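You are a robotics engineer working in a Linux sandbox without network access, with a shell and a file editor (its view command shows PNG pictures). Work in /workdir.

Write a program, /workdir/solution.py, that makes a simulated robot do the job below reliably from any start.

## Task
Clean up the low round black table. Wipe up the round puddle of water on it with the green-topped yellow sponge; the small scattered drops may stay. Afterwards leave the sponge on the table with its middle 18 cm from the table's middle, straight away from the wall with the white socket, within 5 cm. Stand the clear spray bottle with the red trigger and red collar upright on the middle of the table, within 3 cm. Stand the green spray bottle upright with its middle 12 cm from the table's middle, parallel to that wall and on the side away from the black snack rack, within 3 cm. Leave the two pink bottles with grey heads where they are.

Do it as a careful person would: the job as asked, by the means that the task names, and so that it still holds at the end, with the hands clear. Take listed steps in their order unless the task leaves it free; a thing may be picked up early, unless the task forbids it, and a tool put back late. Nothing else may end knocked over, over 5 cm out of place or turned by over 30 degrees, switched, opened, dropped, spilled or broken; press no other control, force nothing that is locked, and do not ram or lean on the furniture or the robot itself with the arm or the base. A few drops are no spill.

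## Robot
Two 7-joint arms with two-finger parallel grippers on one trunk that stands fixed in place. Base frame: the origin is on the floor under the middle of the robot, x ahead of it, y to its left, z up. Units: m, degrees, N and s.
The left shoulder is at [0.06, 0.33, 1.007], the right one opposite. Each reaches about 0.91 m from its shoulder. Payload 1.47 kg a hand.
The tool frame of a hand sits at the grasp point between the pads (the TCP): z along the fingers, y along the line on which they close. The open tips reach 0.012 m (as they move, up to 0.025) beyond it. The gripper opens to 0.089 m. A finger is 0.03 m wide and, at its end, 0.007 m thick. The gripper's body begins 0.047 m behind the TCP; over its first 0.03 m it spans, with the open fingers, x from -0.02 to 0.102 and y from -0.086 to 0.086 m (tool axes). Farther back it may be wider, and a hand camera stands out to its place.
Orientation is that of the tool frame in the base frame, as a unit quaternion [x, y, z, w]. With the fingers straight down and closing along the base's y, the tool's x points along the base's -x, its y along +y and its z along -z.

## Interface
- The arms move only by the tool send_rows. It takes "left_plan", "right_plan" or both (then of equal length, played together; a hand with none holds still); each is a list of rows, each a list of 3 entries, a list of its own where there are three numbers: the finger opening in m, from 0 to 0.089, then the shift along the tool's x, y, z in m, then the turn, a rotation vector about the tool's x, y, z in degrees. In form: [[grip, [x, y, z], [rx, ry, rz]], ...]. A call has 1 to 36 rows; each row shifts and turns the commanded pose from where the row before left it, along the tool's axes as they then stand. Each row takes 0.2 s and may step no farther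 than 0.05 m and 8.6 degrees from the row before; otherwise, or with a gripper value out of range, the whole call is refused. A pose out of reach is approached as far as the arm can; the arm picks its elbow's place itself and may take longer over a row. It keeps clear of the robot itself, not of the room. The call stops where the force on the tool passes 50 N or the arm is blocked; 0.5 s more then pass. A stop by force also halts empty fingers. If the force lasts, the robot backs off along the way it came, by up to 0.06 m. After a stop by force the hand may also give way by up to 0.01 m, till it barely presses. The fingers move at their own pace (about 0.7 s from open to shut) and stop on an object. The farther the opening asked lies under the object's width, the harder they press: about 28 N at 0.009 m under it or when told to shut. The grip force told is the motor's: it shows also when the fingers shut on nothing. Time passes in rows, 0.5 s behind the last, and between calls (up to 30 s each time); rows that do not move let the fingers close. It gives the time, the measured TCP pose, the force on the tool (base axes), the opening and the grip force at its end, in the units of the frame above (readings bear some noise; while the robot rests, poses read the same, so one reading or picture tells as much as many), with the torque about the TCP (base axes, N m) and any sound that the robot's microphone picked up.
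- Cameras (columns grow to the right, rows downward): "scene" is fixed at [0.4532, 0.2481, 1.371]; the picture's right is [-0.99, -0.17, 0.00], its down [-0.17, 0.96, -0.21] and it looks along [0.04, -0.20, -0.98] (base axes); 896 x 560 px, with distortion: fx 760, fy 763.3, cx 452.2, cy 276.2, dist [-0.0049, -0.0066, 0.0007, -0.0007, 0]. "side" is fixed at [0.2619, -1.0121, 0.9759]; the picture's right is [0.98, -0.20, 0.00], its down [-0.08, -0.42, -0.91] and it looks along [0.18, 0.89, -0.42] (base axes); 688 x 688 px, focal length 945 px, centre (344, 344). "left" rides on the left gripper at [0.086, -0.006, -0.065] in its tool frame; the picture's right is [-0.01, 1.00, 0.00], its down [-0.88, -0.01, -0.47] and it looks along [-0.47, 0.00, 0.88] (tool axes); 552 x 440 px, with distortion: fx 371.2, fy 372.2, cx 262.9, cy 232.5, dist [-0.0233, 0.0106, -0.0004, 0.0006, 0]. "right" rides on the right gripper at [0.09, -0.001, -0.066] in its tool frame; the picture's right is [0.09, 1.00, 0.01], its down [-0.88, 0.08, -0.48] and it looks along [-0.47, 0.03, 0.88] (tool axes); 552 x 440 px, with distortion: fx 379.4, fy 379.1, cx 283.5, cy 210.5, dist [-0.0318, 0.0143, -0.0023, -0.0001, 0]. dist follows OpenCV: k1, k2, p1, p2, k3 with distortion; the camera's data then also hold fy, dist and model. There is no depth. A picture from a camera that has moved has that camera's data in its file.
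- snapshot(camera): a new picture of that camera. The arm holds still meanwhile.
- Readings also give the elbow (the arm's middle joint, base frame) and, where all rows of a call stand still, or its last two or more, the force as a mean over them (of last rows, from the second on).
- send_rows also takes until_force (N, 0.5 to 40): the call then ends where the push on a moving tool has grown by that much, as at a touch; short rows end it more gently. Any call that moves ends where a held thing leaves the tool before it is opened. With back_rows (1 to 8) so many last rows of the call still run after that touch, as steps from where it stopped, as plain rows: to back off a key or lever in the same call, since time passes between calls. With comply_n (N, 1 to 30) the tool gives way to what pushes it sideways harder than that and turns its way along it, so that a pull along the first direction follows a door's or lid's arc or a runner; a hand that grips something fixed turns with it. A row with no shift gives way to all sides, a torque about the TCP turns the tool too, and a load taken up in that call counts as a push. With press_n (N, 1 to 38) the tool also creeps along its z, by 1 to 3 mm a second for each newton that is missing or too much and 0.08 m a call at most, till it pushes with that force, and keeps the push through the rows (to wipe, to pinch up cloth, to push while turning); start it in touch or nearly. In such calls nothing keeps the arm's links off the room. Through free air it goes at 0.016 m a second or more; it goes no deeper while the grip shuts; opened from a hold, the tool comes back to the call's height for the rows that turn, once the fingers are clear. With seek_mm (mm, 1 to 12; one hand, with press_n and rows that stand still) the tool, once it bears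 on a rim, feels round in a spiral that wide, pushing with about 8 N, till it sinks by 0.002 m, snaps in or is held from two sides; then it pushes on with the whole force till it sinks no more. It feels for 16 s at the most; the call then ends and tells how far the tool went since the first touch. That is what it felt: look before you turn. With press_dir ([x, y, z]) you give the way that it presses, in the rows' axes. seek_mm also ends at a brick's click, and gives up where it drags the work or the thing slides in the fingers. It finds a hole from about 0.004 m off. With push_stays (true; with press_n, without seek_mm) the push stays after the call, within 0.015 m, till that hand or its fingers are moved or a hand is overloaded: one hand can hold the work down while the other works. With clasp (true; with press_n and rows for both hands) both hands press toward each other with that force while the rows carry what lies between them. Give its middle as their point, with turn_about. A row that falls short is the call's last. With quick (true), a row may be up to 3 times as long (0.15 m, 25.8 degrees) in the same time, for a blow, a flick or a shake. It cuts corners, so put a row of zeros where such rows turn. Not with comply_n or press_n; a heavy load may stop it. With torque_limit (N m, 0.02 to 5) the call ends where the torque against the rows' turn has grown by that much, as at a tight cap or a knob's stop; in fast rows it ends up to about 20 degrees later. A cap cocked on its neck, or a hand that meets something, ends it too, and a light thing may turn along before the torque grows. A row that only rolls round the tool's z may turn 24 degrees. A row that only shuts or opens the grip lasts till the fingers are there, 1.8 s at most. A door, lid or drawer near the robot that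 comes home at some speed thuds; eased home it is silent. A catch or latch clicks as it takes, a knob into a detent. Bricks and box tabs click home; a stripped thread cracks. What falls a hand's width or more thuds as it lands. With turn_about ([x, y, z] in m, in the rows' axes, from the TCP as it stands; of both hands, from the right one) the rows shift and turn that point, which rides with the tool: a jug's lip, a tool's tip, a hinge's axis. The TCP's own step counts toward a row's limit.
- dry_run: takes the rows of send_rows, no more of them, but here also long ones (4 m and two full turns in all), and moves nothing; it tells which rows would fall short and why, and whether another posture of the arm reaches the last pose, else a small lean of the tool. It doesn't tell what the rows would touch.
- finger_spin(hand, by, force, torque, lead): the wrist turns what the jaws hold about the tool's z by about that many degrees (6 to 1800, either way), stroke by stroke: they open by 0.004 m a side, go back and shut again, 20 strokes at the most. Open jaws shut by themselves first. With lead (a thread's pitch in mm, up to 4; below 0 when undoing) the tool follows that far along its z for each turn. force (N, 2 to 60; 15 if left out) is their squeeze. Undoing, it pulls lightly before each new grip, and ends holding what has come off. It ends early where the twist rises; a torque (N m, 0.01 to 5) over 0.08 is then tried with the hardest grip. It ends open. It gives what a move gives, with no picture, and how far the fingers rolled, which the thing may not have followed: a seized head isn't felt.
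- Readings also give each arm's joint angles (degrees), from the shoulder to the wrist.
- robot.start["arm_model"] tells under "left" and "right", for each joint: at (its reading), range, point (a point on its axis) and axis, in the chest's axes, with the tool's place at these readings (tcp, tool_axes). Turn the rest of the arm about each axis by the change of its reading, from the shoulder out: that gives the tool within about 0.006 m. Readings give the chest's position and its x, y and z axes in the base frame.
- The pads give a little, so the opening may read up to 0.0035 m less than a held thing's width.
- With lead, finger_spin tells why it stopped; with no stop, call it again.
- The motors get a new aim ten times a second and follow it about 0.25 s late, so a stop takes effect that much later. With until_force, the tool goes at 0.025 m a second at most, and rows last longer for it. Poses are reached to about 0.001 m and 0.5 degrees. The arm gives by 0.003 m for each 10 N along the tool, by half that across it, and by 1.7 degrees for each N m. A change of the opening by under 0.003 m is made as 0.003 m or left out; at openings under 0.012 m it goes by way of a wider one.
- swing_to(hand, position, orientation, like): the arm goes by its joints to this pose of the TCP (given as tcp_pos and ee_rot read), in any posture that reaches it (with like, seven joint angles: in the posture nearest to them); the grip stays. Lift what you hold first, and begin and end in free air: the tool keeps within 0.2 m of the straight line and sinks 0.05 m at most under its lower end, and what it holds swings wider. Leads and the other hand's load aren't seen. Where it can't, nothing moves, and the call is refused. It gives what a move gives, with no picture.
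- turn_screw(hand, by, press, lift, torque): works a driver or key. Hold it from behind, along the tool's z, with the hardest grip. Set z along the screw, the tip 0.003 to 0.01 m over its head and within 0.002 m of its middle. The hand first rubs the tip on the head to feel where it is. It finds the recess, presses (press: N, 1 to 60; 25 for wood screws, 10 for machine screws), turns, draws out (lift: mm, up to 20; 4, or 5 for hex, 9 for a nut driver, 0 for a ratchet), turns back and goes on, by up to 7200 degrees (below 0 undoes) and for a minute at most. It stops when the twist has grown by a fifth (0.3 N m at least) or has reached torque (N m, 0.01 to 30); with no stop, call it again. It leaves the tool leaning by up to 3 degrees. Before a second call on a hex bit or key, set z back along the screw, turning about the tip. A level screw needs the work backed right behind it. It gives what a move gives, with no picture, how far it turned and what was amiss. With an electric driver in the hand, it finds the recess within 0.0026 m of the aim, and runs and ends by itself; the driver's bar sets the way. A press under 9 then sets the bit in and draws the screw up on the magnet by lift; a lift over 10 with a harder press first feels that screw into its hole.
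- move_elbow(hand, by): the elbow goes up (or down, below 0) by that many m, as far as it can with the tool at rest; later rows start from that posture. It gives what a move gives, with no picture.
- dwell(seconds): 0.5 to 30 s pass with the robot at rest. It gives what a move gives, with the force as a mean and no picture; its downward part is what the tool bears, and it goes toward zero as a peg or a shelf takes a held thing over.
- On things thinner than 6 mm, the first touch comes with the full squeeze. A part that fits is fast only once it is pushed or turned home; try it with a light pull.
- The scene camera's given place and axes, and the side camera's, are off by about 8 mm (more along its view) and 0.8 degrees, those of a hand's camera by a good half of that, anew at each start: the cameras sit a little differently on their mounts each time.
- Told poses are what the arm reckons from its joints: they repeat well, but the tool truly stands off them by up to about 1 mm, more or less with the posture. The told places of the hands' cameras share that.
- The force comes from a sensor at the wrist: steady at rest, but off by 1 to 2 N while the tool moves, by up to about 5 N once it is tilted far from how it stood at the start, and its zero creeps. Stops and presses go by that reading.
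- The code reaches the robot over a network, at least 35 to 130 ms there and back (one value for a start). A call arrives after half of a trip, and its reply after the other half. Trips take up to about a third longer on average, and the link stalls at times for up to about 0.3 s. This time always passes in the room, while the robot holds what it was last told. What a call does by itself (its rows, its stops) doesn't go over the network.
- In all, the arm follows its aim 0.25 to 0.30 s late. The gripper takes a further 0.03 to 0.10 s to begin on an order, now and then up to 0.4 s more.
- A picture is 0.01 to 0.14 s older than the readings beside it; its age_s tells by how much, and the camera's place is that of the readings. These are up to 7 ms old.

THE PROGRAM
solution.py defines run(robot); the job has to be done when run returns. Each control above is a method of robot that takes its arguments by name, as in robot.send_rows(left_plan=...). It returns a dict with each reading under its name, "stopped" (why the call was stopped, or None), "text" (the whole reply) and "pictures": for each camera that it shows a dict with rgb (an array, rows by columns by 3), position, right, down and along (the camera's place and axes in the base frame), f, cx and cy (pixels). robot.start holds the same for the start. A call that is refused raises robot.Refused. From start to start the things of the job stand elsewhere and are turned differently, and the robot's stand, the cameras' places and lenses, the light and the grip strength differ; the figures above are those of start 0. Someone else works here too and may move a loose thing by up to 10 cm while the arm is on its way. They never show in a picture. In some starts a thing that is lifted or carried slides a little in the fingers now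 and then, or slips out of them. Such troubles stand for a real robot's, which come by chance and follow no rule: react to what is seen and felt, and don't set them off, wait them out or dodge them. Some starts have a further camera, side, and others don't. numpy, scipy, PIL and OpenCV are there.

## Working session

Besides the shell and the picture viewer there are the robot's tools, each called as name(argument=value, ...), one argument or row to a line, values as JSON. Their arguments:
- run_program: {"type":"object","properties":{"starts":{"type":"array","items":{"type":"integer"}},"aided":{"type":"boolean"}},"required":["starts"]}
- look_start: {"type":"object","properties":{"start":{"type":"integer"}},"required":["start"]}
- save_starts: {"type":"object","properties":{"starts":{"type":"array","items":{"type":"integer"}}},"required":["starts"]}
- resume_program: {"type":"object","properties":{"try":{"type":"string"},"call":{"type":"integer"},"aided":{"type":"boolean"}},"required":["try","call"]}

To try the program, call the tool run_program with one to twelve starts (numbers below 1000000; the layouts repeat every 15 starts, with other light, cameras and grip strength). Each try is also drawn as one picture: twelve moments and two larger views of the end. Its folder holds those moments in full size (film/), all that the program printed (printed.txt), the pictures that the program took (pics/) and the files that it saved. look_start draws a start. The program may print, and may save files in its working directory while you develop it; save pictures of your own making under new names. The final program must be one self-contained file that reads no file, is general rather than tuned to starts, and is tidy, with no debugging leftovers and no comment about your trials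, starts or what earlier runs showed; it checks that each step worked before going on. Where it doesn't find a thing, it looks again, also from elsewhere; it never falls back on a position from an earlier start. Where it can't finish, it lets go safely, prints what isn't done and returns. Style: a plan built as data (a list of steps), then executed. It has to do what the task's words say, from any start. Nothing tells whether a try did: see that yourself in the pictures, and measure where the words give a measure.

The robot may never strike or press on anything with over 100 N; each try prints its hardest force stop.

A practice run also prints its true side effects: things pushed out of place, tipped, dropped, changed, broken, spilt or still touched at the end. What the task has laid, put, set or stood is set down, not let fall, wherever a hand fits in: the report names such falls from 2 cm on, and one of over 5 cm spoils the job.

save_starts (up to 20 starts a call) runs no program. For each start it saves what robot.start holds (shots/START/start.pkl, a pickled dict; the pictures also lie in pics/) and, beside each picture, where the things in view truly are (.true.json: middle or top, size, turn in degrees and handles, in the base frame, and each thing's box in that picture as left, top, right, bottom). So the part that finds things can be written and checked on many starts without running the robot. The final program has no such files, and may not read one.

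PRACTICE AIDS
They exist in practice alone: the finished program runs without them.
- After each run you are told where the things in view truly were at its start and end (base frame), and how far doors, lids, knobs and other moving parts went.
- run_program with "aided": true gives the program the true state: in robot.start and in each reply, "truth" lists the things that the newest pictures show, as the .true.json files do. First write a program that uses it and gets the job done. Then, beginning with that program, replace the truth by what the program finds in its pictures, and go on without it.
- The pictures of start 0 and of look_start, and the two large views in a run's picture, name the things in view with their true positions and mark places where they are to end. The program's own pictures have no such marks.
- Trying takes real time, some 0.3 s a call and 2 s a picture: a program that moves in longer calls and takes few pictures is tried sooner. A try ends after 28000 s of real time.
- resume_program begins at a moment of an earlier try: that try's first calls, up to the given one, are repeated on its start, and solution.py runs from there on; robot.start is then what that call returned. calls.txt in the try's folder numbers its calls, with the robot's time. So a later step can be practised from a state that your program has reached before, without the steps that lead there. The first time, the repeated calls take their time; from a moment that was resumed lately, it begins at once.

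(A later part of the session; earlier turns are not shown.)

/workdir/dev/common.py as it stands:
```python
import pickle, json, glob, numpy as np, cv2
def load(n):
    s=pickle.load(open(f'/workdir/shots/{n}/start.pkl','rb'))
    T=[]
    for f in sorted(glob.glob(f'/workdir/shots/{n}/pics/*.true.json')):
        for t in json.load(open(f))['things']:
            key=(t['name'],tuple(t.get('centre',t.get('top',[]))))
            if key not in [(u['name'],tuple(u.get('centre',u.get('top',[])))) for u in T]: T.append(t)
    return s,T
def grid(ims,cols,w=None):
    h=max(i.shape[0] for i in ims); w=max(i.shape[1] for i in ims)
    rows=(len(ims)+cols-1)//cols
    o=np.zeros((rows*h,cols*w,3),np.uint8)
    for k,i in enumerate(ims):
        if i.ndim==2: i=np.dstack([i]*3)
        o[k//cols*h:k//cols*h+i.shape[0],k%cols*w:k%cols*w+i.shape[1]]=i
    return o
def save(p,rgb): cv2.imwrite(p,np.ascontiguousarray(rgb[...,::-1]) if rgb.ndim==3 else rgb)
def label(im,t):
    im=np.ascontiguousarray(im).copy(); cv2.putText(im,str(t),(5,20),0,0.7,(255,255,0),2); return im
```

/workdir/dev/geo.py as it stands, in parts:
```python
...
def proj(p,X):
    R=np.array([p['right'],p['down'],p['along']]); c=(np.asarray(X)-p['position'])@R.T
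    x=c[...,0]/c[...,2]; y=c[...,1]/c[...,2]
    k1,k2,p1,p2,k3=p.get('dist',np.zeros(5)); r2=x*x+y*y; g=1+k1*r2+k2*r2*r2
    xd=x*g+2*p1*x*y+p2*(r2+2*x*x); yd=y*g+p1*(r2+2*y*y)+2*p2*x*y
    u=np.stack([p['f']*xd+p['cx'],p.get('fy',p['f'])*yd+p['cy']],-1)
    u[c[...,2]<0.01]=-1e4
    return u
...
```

View /workdir/dev/a.png

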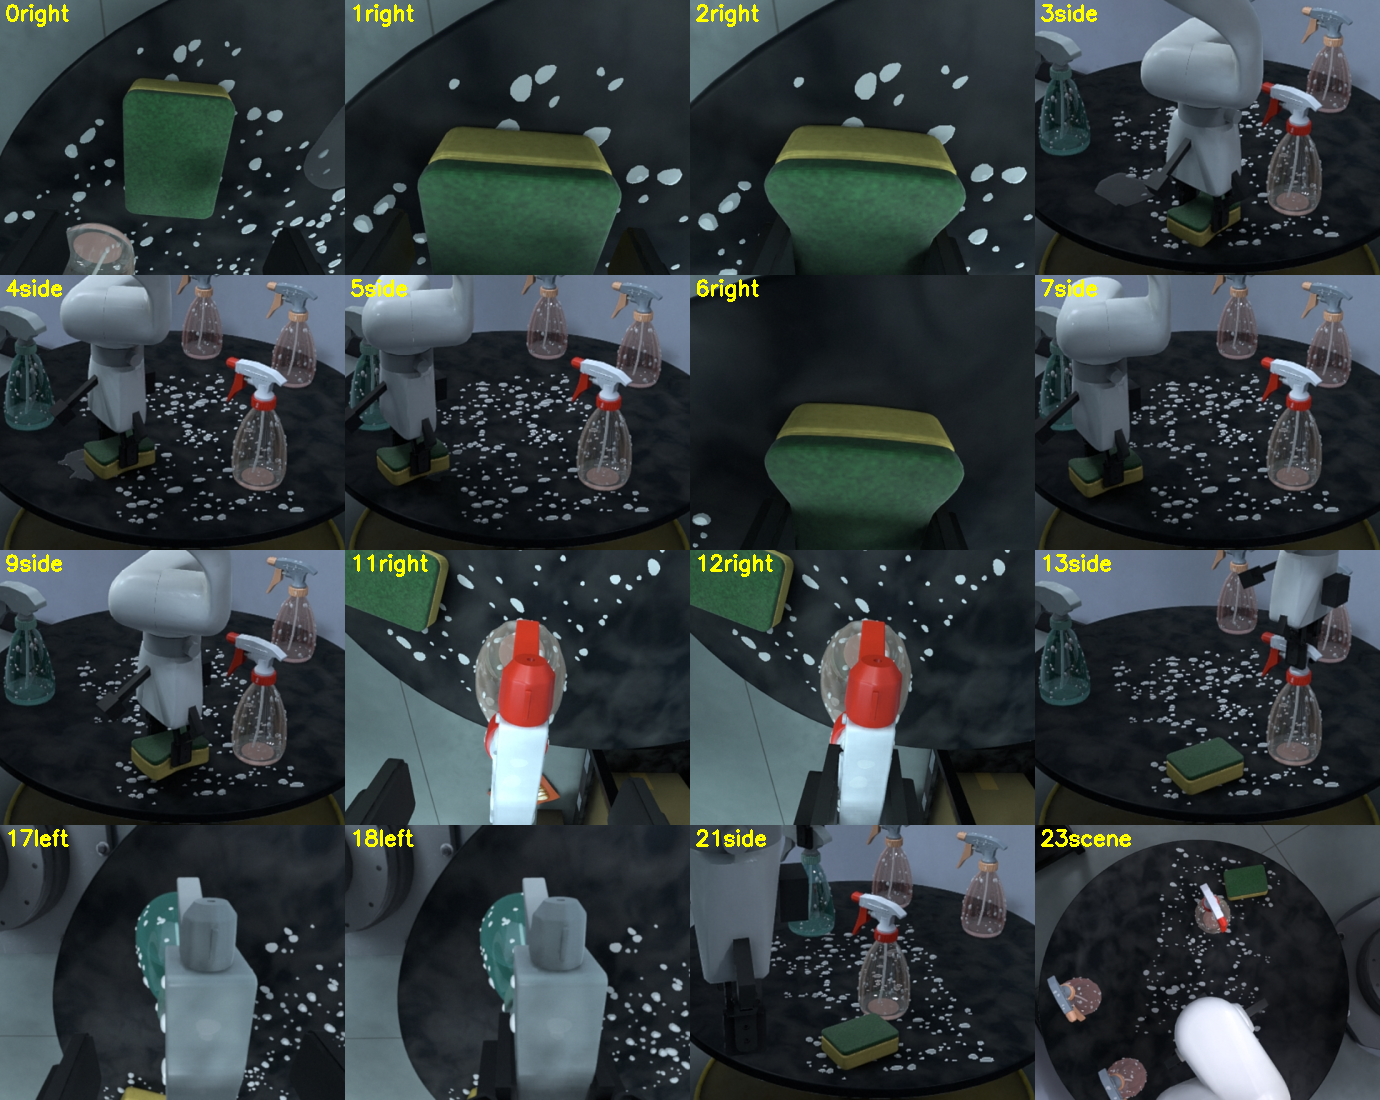

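```bash
cd /workdir/dev; cat > p1.py <<'E'
import cv2
import numpy as np
from scipy.optimize import least_squares
from scipy.spatial import cKDTree
from scipy.spatial.transform import Rotation

HANDS = ("left", "right")
UP = np.array([0.0, 0.0, 1.0])
TABLE_RADIUS = 0.35

def heading(degrees):
    a = np.radians(degrees)
    return np.stack([np.cos(a), np.sin(a), np.zeros_like(a)], -1)

class View:
    def __init__(self, name, picture, mount):
        self.name, self.mount = name, mount
        self.rgb = np.asarray(picture["rgb"], np.float32)
        self.grey = self.rgb.mean(2)
        self.tone = np.log(cv2.GaussianBlur(self.grey, (0, 0), 0.8) + 8)
        self.told_place = np.asarray(picture["position"], float)
        self.told_axes = Rotation.from_matrix([picture[k] for k in ("right", "down", "along")]).as_matrix()
        self.focal = np.array([picture["f"], picture.get("fy", picture["f"])])
        self.centre = np.array([picture["cx"], picture["cy"]])
        self.dist = np.asarray(picture.get("dist", np.zeros(5)), float)
        self.free = np.ones(self.grey.shape, np.uint8)
        self.remount(mount)

    def remount(self, mount):
        self.place = self.told_place + mount[:3] @ self.told_axes
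        self.axes = Rotation.from_rotvec(mount[3:]).as_matrix() @ self.told_axes

    def bend(self, xy):
        k1, k2, p1, p2, k3 = self.dist
        x, y = xy[..., 0], xy[..., 1]
        r2 = np.minimum(x * x + y * y, 1.5)
        gain = 1 + r2 * (k1 + r2 * (k2 + r2 * k3))
        return np.stack([x * gain + 2 * p1 * x * y + p2 * (r2 + 2 * x * x),
                         y * gain + 2 * p2 * x * y + p1 * (r2 + 2 * y * y)], -1)

    def project(self, points):
        local = (points - self.place) @ self.axes.T
        xy = np.clip(local[..., :2] / np.maximum(local[..., 2:], 1e-4), -8, 8)
        return self.bend(xy) * self.focal + self.centre

    def on_level(self, pixels, z):
        bent = (pixels - self.centre) / self.focal
        xy = bent
        for _ in range(3):
            xy = xy + bent - self.bend(xy)
        rays = xy @ self.axes[:2] + self.axes[2]
        return self.place + rays * (z - self.place[2]) / np.minimum(rays[..., 2:], -1e-6)

    def sample(self, image, points):
        pixels = self.project(points).astype(np.float32)
        return cv2.remap(image, pixels, None, cv2.INTER_LINEAR)

def level_grid(middle, half, step):
    ticks = np.arange(-round(half / step), round(half / step) + 1) * step
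    x, y = np.meshgrid(ticks, ticks)
    return np.stack([x, y, np.zeros_like(x)], -1) + middle

def ring_votes(tone, free, radius, slack, full):
    gx, gy = (cv2.Sobel(tone, cv2.CV_32F, *d) / 8 for d in ((1, 0), (0, 1)))
    weight = cv2.erode(free, np.ones((3, 3))) / np.maximum(np.hypot(gx, gy), full)
    n = int(radius + 2 * slack + 1)
    y, x = np.mgrid[-n:n + 1, -n:n + 1]
    r = np.hypot(x, y) + 1e-6
    ring = np.exp(-0.5 * ((r - radius) / slack) ** 2)
    ring /= ring.sum() * r
    return sum(cv2.filter2D(g * weight, -1, ring * d, borderType=cv2.BORDER_CONSTANT) for g, d in ((gx, x), (gy, y)))

def rough_table(views):
    best = (0, None)
    for z in np.arange(0.18, 0.46, 0.015):
        grid = level_grid([0.55, 0, z], 0.95, 0.008)
        votes = sum(ring_votes(v.sample(v.tone, grid), v.sample(v.free, grid), TABLE_RADIUS / 0.008, 1.2, 0.12) for v in views)
        if votes.max() > best[0]:
            best = (votes.max(), grid.reshape(-1, 3)[votes.argmax()])
    return best

def find_drops(view, table):
    size = int(0.025 * view.focal[0] / (view.place[2] - table[2])) | 1
    smooth = cv2.GaussianBlur(view.grey, (0, 0), 0.7)
    ground = cv2.morphologyEx(smooth, cv2.MORPH_OPEN, np.ones((size, size)))
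    bright = (smooth > 1.8 * ground + 22).astype(np.uint8)
    count, labels, stats, middles = cv2.connectedComponentsWithStats(bright)
    spots = view.on_level(middles, table[2])
    x, y, w, h, area = stats.T
    span = np.maximum(w, h)
    keep = ((np.linalg.norm(spots - table, axis=1) < TABLE_RADIUS - 0.02) & (area >= 5) & (span < size) & (area > 0.3 * span ** 2)
            & (x > 0) & (y > 0) & (x + w < labels.shape[1]) & (y + h < labels.shape[0]))
    keep[labels[view.free == 0]] = False
    keep[0] = False
    return middles[keep], view.rgb[keep[labels]]

def best_shift(a, b, reach=0.06, near=0.004):
    gaps = (a[:, None] - b[None]).reshape(-1, 3)
    gaps = gaps[np.linalg.norm(gaps, axis=1) < reach]
    if not len(gaps):
        return 0, np.zeros(3)
    votes = cKDTree(gaps).query_ball_point(gaps, near, return_length=True)
    return votes.max(), gaps[votes.argmax()]

def calibrate(views, table):
    drops = [find_drops(v, table)[0] for v in views]
    views, drops = zip(*[(v, d) for v, d in zip(views, drops) if len(d) >= 25])
    names = sorted({v.name for v in views})
    spread = np.concatenate([np.repeat([0.008, 0.014] if n == "scene" else [0.0045, 0.008], 3) for n in names])
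    def spots(x):
        for v in views:
            v.remount(x[1:].reshape(-1, 6)[names.index(v.name)])
        return [v.on_level(d, x[0]) for v, d in zip(views, drops)]
    def aligned(z):
        first, *rest = spots(np.r_[z, np.zeros(len(spread))])
        found = [best_shift(first, s) for s in rest]
        return sum(n for n, _ in found), z, [first] + [s + shift for s, (_, shift) in zip(rest, found)]
    _, z, laid = max((aligned(z) for z in table[2] + np.arange(-0.04, 0.041, 0.005)), key=lambda a: a[0])
    x = np.r_[z, np.zeros(len(spread))]
    owner = np.repeat(np.arange(len(views)), [len(d) for d in drops])
    for near in (0.004, 0.004, 0.003, 0.002):
        a, b = cKDTree(np.vstack(laid)).query_pairs(near, output_type="ndarray").T
        a, b = a[owner[a] != owner[b]], b[owner[a] != owner[b]]
        weight = np.sqrt(30 / max(len(a), 30)) / 0.0007
        def misfit(x):
            s = np.vstack(spots(x))
            gaps = (s[a] - s[b])[:, :2]
            gaps /= (1 + (gaps ** 2).sum(1, keepdims=True) / (near / 3) ** 2) ** 0.4
            return np.r_[gaps.ravel() * weight, x[1:] / spread]
        x = least_squares(misfit, x, x_scale=0.01, max_nfev=15).x
        laid = spots(x)
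    s=np.vstack(laid)
    print('z0',round(z,3),'pairs',len(a),'rms',np.sqrt(((s[a]-s[b])**2).sum(1).mean()).round(5),[(len(d),int(np.isin(np.where(owner==i)[0],np.r_[a,b]).sum())) for i,d in enumerate(drops)])
    return x[0], dict(zip(names, x[1:].reshape(-1, 6)))
E
cat > t1.py <<'E'
from common import *; from p1 import *; import time
np.set_printoptions(precision=4,suppress=True)
for n in range(0,20,2):
    s,T=load(n); t=[t for t in T if 'top' in t][0]['top']
    V=[View(c,p,np.zeros(6)) for c,p in s['pictures'].items() if c!='side']
    t0=time.time(); sc,c=rough_table(V); sc1,c1=rough_table(V[:1]); print(n,round(sc,2),c-t,round(sc1,2),c1-t,round(time.time()-t0,1))
L=pickle.load(open('/workdir/runs/002_start0/log.pkl','rb'))
V=[View(c,p,np.zeros(6)) for r in L for c,p in r['pictures'].items()]
table=np.array([.563,.161,.31])
for idx in ([9,0,1,2,11,12],[9,0,1,11,12],[9,0,1,2,3,4,11,12,13,14,15,10]):
    t0=time.time(); z,m=calibrate([V[i] for i in idx],table); print(z,m,time.time()-t0)
pickle.dump(m,open('m0.pkl','wb'))
for v in V: v.remount(m[v.name])
ims=[]
for (b,yaw,ids) in (([.629,-.07,.3],127,(2,10)),([.31,.171,.3],132,(18,10))):
    gx,gz=np.meshgrid(np.arange(-.06,.09,.00025),np.arange(.21,-.01,-.00025))
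    for i in ids[:1]:
        X=np.array(b)+gx[...,None]*heading(yaw)+gz[...,None]*UP
        im=np.clip(V[i].sample(V[i].rgb,X)*1.3,0,255).astype(np.uint8)
        im[::40]=im[::40]//2+60; im[:,::40]=im[:,::40]//2+60
        for k in range(0,880,40): cv2.putText(im,str(21-k//40),(0,k+12),0,.4,(255,255,0),1)
        for k in range(0,600,40): cv2.putText(im,str(k//40-6),(k+2,875),0,.4,(255,255,0),1)
        ims.append(im)
save('a.png',grid(ims,2))
E
python3 t1.py
```

```text
0 0.81 [ 0.003 -0.001  0.015] 0.46 [ 0.003 -0.001  0.015] 0.8
2 0.67 [ 0.011 -0.017  0.021] 0.55 [ 0.011 -0.017  0.021] 0.8
4 0.58 [-0.001  0.005  0.007] 0.45 [0.007 0.013 0.007] 0.8
6 0.63 [-0.003 -0.017  0.01 ] 0.47 [-0.003 -0.025  0.01 ] 0.8
8 0.56 [ 0.009 -0.009  0.02 ] 0.53 [ 0.009 -0.009  0.02 ] 0.8
10 0.93 [0.002 0.005 0.003] 0.54 [0.002 0.013 0.003] 0.8
12 0.5 [0.006 0.002 0.01 ] 0.29 [0.006 0.01  0.025] 0.8
14 0.69 [ 0.011 -0.007 -0.01 ] 0.52 [ 0.011 -0.007 -0.01 ] 0.7
16 0.62 [ 0.    -0.006 -0.006] 0.55 [ 0.    -0.006  0.009] 0.8
18 0.63 [-0.015 -0.002  0.022] 0.44 [-0.015 -0.01   0.007] 0.8
z0 0.315 pairs 1999 rms 0.00071 [(190, 170), (194, 182), (188, 158), (139, 112), (178, 164), (184, 166)]
0.29933734472875656 {'left': array([-0.0045, -0.0007,  0.006 ,  0.0046,  0.0047,  0.001 ]), 'right': array([-0.002 , -0.0049,  0.0097, -0.0076,  0.0055,  0.0044]), 'scene': array([ 0.0006,  0.0014, -0.0021,  0.0045, -0.0016,  0.0042])} 1.0202217102050781
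z0 0.315 pairs 1509 rms 0.00043 [(189, 168), (194, 177), (188, 157), (179, 163), (184, 166)]
0.3091079570657608 {'left': array([-0.006 ,  0.0033, -0.0003,  0.0037,  0.0015,  0.0027]), 'right': array([-0.0019, -0.0007,  0.0034, -0.0076,  0.0037,  0.0091]), 'scene': array([ 0.0008,  0.0012, -0.0053,  0.0032, -0.0015,  0.0087])} 0.7309889793395996
z0 0.315 pairs 6651 rms 0.00079 [(189, 172), (194, 182), (188, 163), (141, 119), (153, 119), (120, 103), (177, 167), (184, 169), (178, 166), (155, 143), (131, 106), (140, 92)]
0.29993779942652005 {'left': array([-0.0056,  0.0001,  0.0052,  0.0039,  0.0032, -0.0018]), 'right': array([-0.0015, -0.0052,  0.0085, -0.0063,  0.0068,  0.0043]), 'scene': array([ 0.0007,  0.0014, -0.0032,  0.0042, -0.0017,  0.0036]), 'side': array([ 0.0016, -0.0007,  0.0009,  0.0008, -0.0052,  0.0041])} 4.233238697052002
```

View /workdir/dev/a.png

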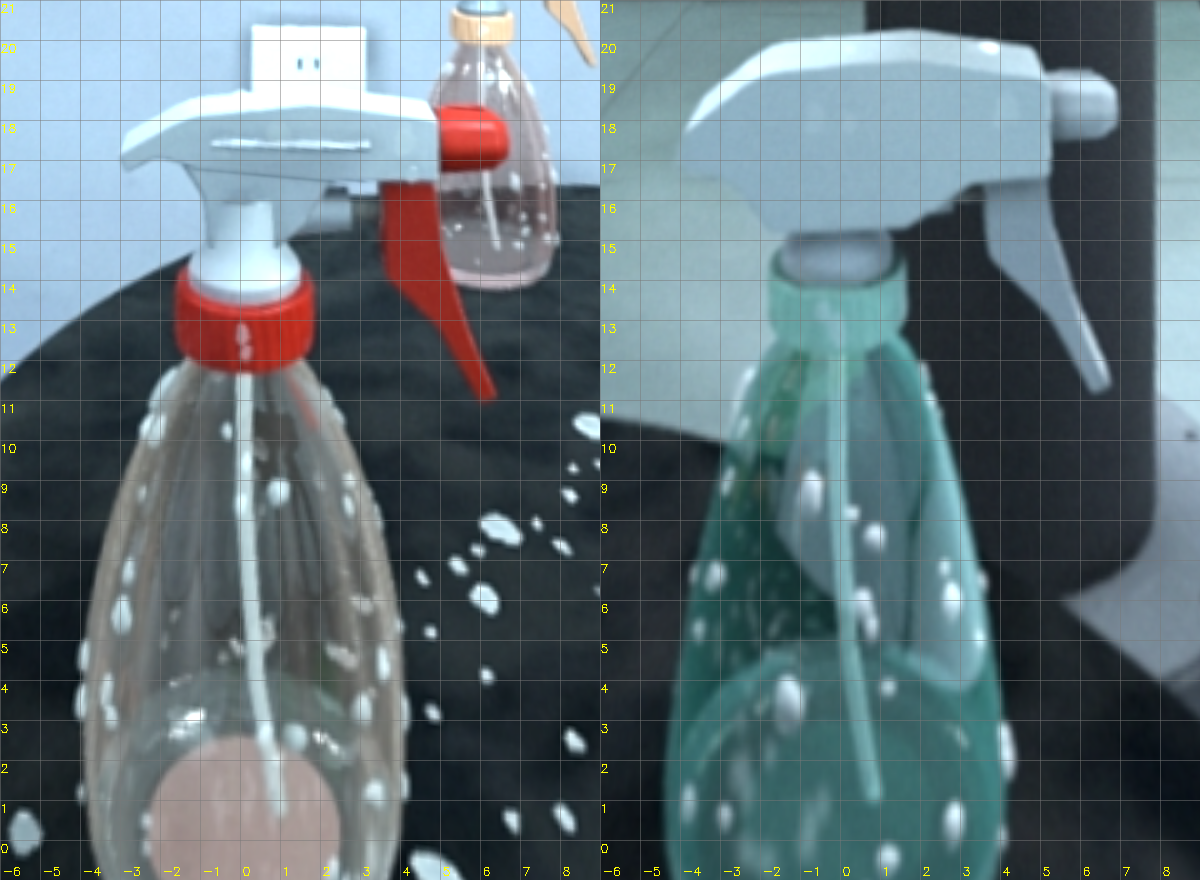

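save_starts(
  starts=[20,21,22,23,24,25,26,27,28,29,30,31,32,33,34,35,36,37,38,39],
)

```text
shots/20: start.pkl, pics/000_scene.true.json, pics/000_right.true.json, pics/000_left.true.json, pics/000_side.true.json
shots/21: start.pkl, pics/000_scene.true.json, pics/000_right.true.json, pics/000_left.true.json, pics/000_side.true.json
shots/22: start.pkl, pics/000_scene.true.json, pics/000_right.true.json, pics/000_left.true.json, pics/000_side.true.json
shots/23: start.pkl, pics/000_scene.true.json, pics/000_right.true.json, pics/000_left.true.json, pics/000_side.true.json
shots/24: start.pkl, pics/000_scene.true.json, pics/000_right.true.json, pics/000_left.true.json, pics/000_side.true.json
shots/25: start.pkl, pics/000_scene.true.json, pics/000_right.true.json, pics/000_left.true.json, pics/000_side.true.json
shots/26: start.pkl, pics/000_scene.true.json, pics/000_right.true.json, pics/000_left.true.json, pics/000_side.true.json
shots/27: start.pkl, pics/000_scene.true.json, pics/000_right.true.json, pics/000_left.true.json, pics/000_side.true.json
shots/28: start.pkl, pics/000_scene.true.json, pics/000_right.true.json, pics/000_left.true.json, pics/000_side.true.json
shots/29: start.pkl, pics/000_scene.true.json, pics/000_right.true.json, pics/000_left.true.json, pics/000_side.true.json
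shots/30: start.pkl, pics/000_scene.true.json, pics/000_right.true.json, pics/000_left.true.json, pics/000_side.true.json
shots/31: start.pkl, pics/000_scene.true.json, pics/000_right.true.json, pics/000_left.true.json, pics/000_side.true.json
shots/32: start.pkl, pics/000_scene.true.json, pics/000_right.true.json, pics/000_left.true.json, pics/000_side.true.json
shots/33: start.pkl, pics/000_scene.true.json, pics/000_right.true.json, pics/000_left.true.json, pics/000_side.true.json
shots/34: start.pkl, pics/000_scene.true.json, pics/000_right.true.json, pics/000_left.true.json, pics/000_side.true.json
shots/35: start.pkl, pics/000_scene.true.json, pics/000_right.true.json, pics/000_left.true.json, pics/000_side.true.json
shots/36: start.pkl, pics/000_scene.true.json, pics/000_right.true.json, pics/000_left.true.json, pics/000_side.true.json
shots/37: start.pkl, pics/000_scene.true.json, pics/000_right.true.json, pics/000_left.true.json, pics/000_side.true.json
shots/38: start.pkl, pics/000_scene.true.json, pics/000_right.true.json, pics/000_left.true.json, pics/000_side.true.json
shots/39: start.pkl, pics/000_scene.true.json, pics/000_right.true.json, pics/000_left.true.json, pics/000_side.true.json
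```

```bash
cd /workdir/dev; cat > t2.py <<'E'
from common import *; from p1 import *; import time, io, contextlib
np.set_printoptions(precision=2,suppress=True,linewidth=200)
rows={}; crops=[]
for n in range(40):
    s,T=load(n); t=np.array([t for t in T if 'top' in t][0]['top']); D={x['name']:x for x in T}
    V=[View(c,p,np.zeros(6)) for c,p in s['pictures'].items() if c!='side']
    if 'side' not in s['pictures']: print('no side',n)
    for v in V:
        d,px=find_drops(v,t)
        if len(d)<25: continue
        px=px[px.sum(1)>np.median(px.sum(1))]; w=px.mean(0); lev=w.mean()
        rows.setdefault('white',[]).append([w[0]/w[1],w[2]/w[1],lev])
        im=cv2.GaussianBlur(v.rgb/w,(0,0),1.0).astype(np.float32); hsv=cv2.cvtColor(im,cv2.COLOR_RGB2HSV)
        def at(name,X,r,pick=None):
            u=v.project(np.array(X)); R=max(1,int(r*v.focal[0]/np.linalg.norm(X-v.place))); x,y=u.astype(int)
            if not(R<x<im.shape[1]-R and R<y<im.shape[0]-R) or (v.name!='scene' and y>310): return
            p=hsv[y-R:y+R+1,x-R:x+R+1].reshape(-1,3).copy(); p[p[:,0]>300,0]-=360
            if pick is not None:
                p=p[pick(p)]
                if len(p)<10: return
            rows.setdefault(name,[]).append(np.median(p,0))
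        at('sponge',np.array(D['sponge']['centre'])+[0,0,.016],.01)
        at('yellow',np.array(D['sponge']['centre']),.06,lambda p:(p[:,0]>20)&(p[:,0]<75)&(p[:,1]>.35)&(p[:,2]>.25))
        if 'green spray bottle' in D:
            at('green',np.array(D['green spray bottle']['centre'])-[0,0,.065],.012)
            at('hood',np.array(D['hooded spray head']['centre'])+[0,0,.09],.003) if 'hooded spray head' in D else 0
        if 'clear spray bottle' in D: at('clear',np.array(D['clear spray bottle']['centre'])-[0,0,.04],.03)
        if 'pink spray bottle' in D: at('pink',np.array(D['pink spray bottle']['centre'])-[0,0,.05],.015)
        if "clear bottle's nozzle" in D: at('red',np.array(D["clear bottle's nozzle"]['centre']),.02,lambda p:(p[:,1]>.4)&(p[:,2]>.5))
        if "pink bottle's nozzle" in D: at('peach',np.array(D["pink bottle's nozzle"]['centre']),.02,lambda p:(p[:,1]>.2)&(p[:,2]>.6)&(p[:,0]<60))
        if 'red-collared spray head' in D: at('head',np.array(D['red-collared spray head']['centre'])+[0,0,.085],.015,lambda p:p[:,2]>np.percentile(p[:,2],75))
        at('table',t,.05)
        if v.name=='scene' and n>=16:
            g=level_grid(t,.36,.003); crops.append(label(np.clip(v.sample((v.rgb/w*230).astype(np.float32),g),0,255).astype(np.uint8),n))
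for k,r in rows.items():
    r=np.array(r); print(k,len(r)); print(np.percentile(r,[0,5,25,50,75,95,100],axis=0).T)
save('a.png',grid(crops,6))
E
python3 t2.py
```

```text
white 116
[[  0.87   0.89   0.93   0.97   0.99   1.02   1.06]
 [  0.96   0.98   1.01   1.04   1.07   1.1    1.18]
 [ 98.59 110.84 130.86 156.59 182.34 219.52 249.42]]
sponge 65
[[122.95 127.38 131.1  134.63 137.29 140.95 144.52]
 [  0.31   0.4    0.43   0.46   0.49   0.52   0.53]
 [  0.33   0.41   0.47   0.5    0.52   0.57   0.58]]
yellow 50
[[46.21 47.84 49.71 52.11 53.78 63.56 69.16]
 [ 0.36  0.37  0.41  0.46  0.48  0.5   0.51]
 [ 0.3   0.36  0.44  0.54  0.61  0.67  0.74]]
green 40
[[148.25 166.73 172.54 179.3  182.54 192.46 203.55]
 [  0.03   0.04   0.22   0.33   0.38   0.44   0.5 ]
 [  0.27   0.3    0.36   0.44   0.62   1.13   1.23]]
hood 40
[[ 44.45 123.62 159.28 191.63 204.69 217.74 247.19]
 [  0.     0.01   0.03   0.05   0.07   0.16   0.28]
 [  0.13   0.18   0.91   1.05   1.3    1.48   1.67]]
clear 72
[[  8.43   8.89  14.26  18.78  21.25  25.48 197.73]
 [  0.09   0.11   0.15   0.17   0.19   0.24   0.26]
 [  0.53   0.58   0.64   0.69   0.78   0.86   0.91]]
pink 64
[[ -8.79  -5.42   1.74   6.49  10.87 222.42 237.55]
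 [  0.01   0.02   0.14   0.17   0.2    0.24   0.26]
 [  0.48   0.53   0.59   0.64   0.71   1.5    1.61]]
red 46
[[ 1.01  1.85  5.13  7.71  9.8  12.2  12.36]
 [ 0.67  0.69  0.74  0.77  0.81  0.86  0.88]
 [ 0.84  0.9   0.98  1.08  1.14  1.25  1.48]]
peach 33
[[12.2  19.8  22.51 25.22 26.51 29.12 29.83]
 [ 0.29  0.3   0.34  0.37  0.39  0.41  0.43]
 [ 0.75  0.88  1.04  1.11  1.2   1.32  1.37]]
head 47
[[  9.54  44.98 200.43 214.03 225.17 239.77 247.44]
 [  0.02   0.03   0.04   0.06   0.08   0.11   0.12]
 [  0.24   0.9    1.28   1.4    1.53   1.66   1.71]]
table 74
[[188.45 196.65 206.4  211.64 217.34 222.94 240.2 ]
 [  0.04   0.06   0.09   0.13   0.15   0.21   0.26]
 [  0.15   0.17   0.2    0.21   0.24   0.26   0.3 ]]
```

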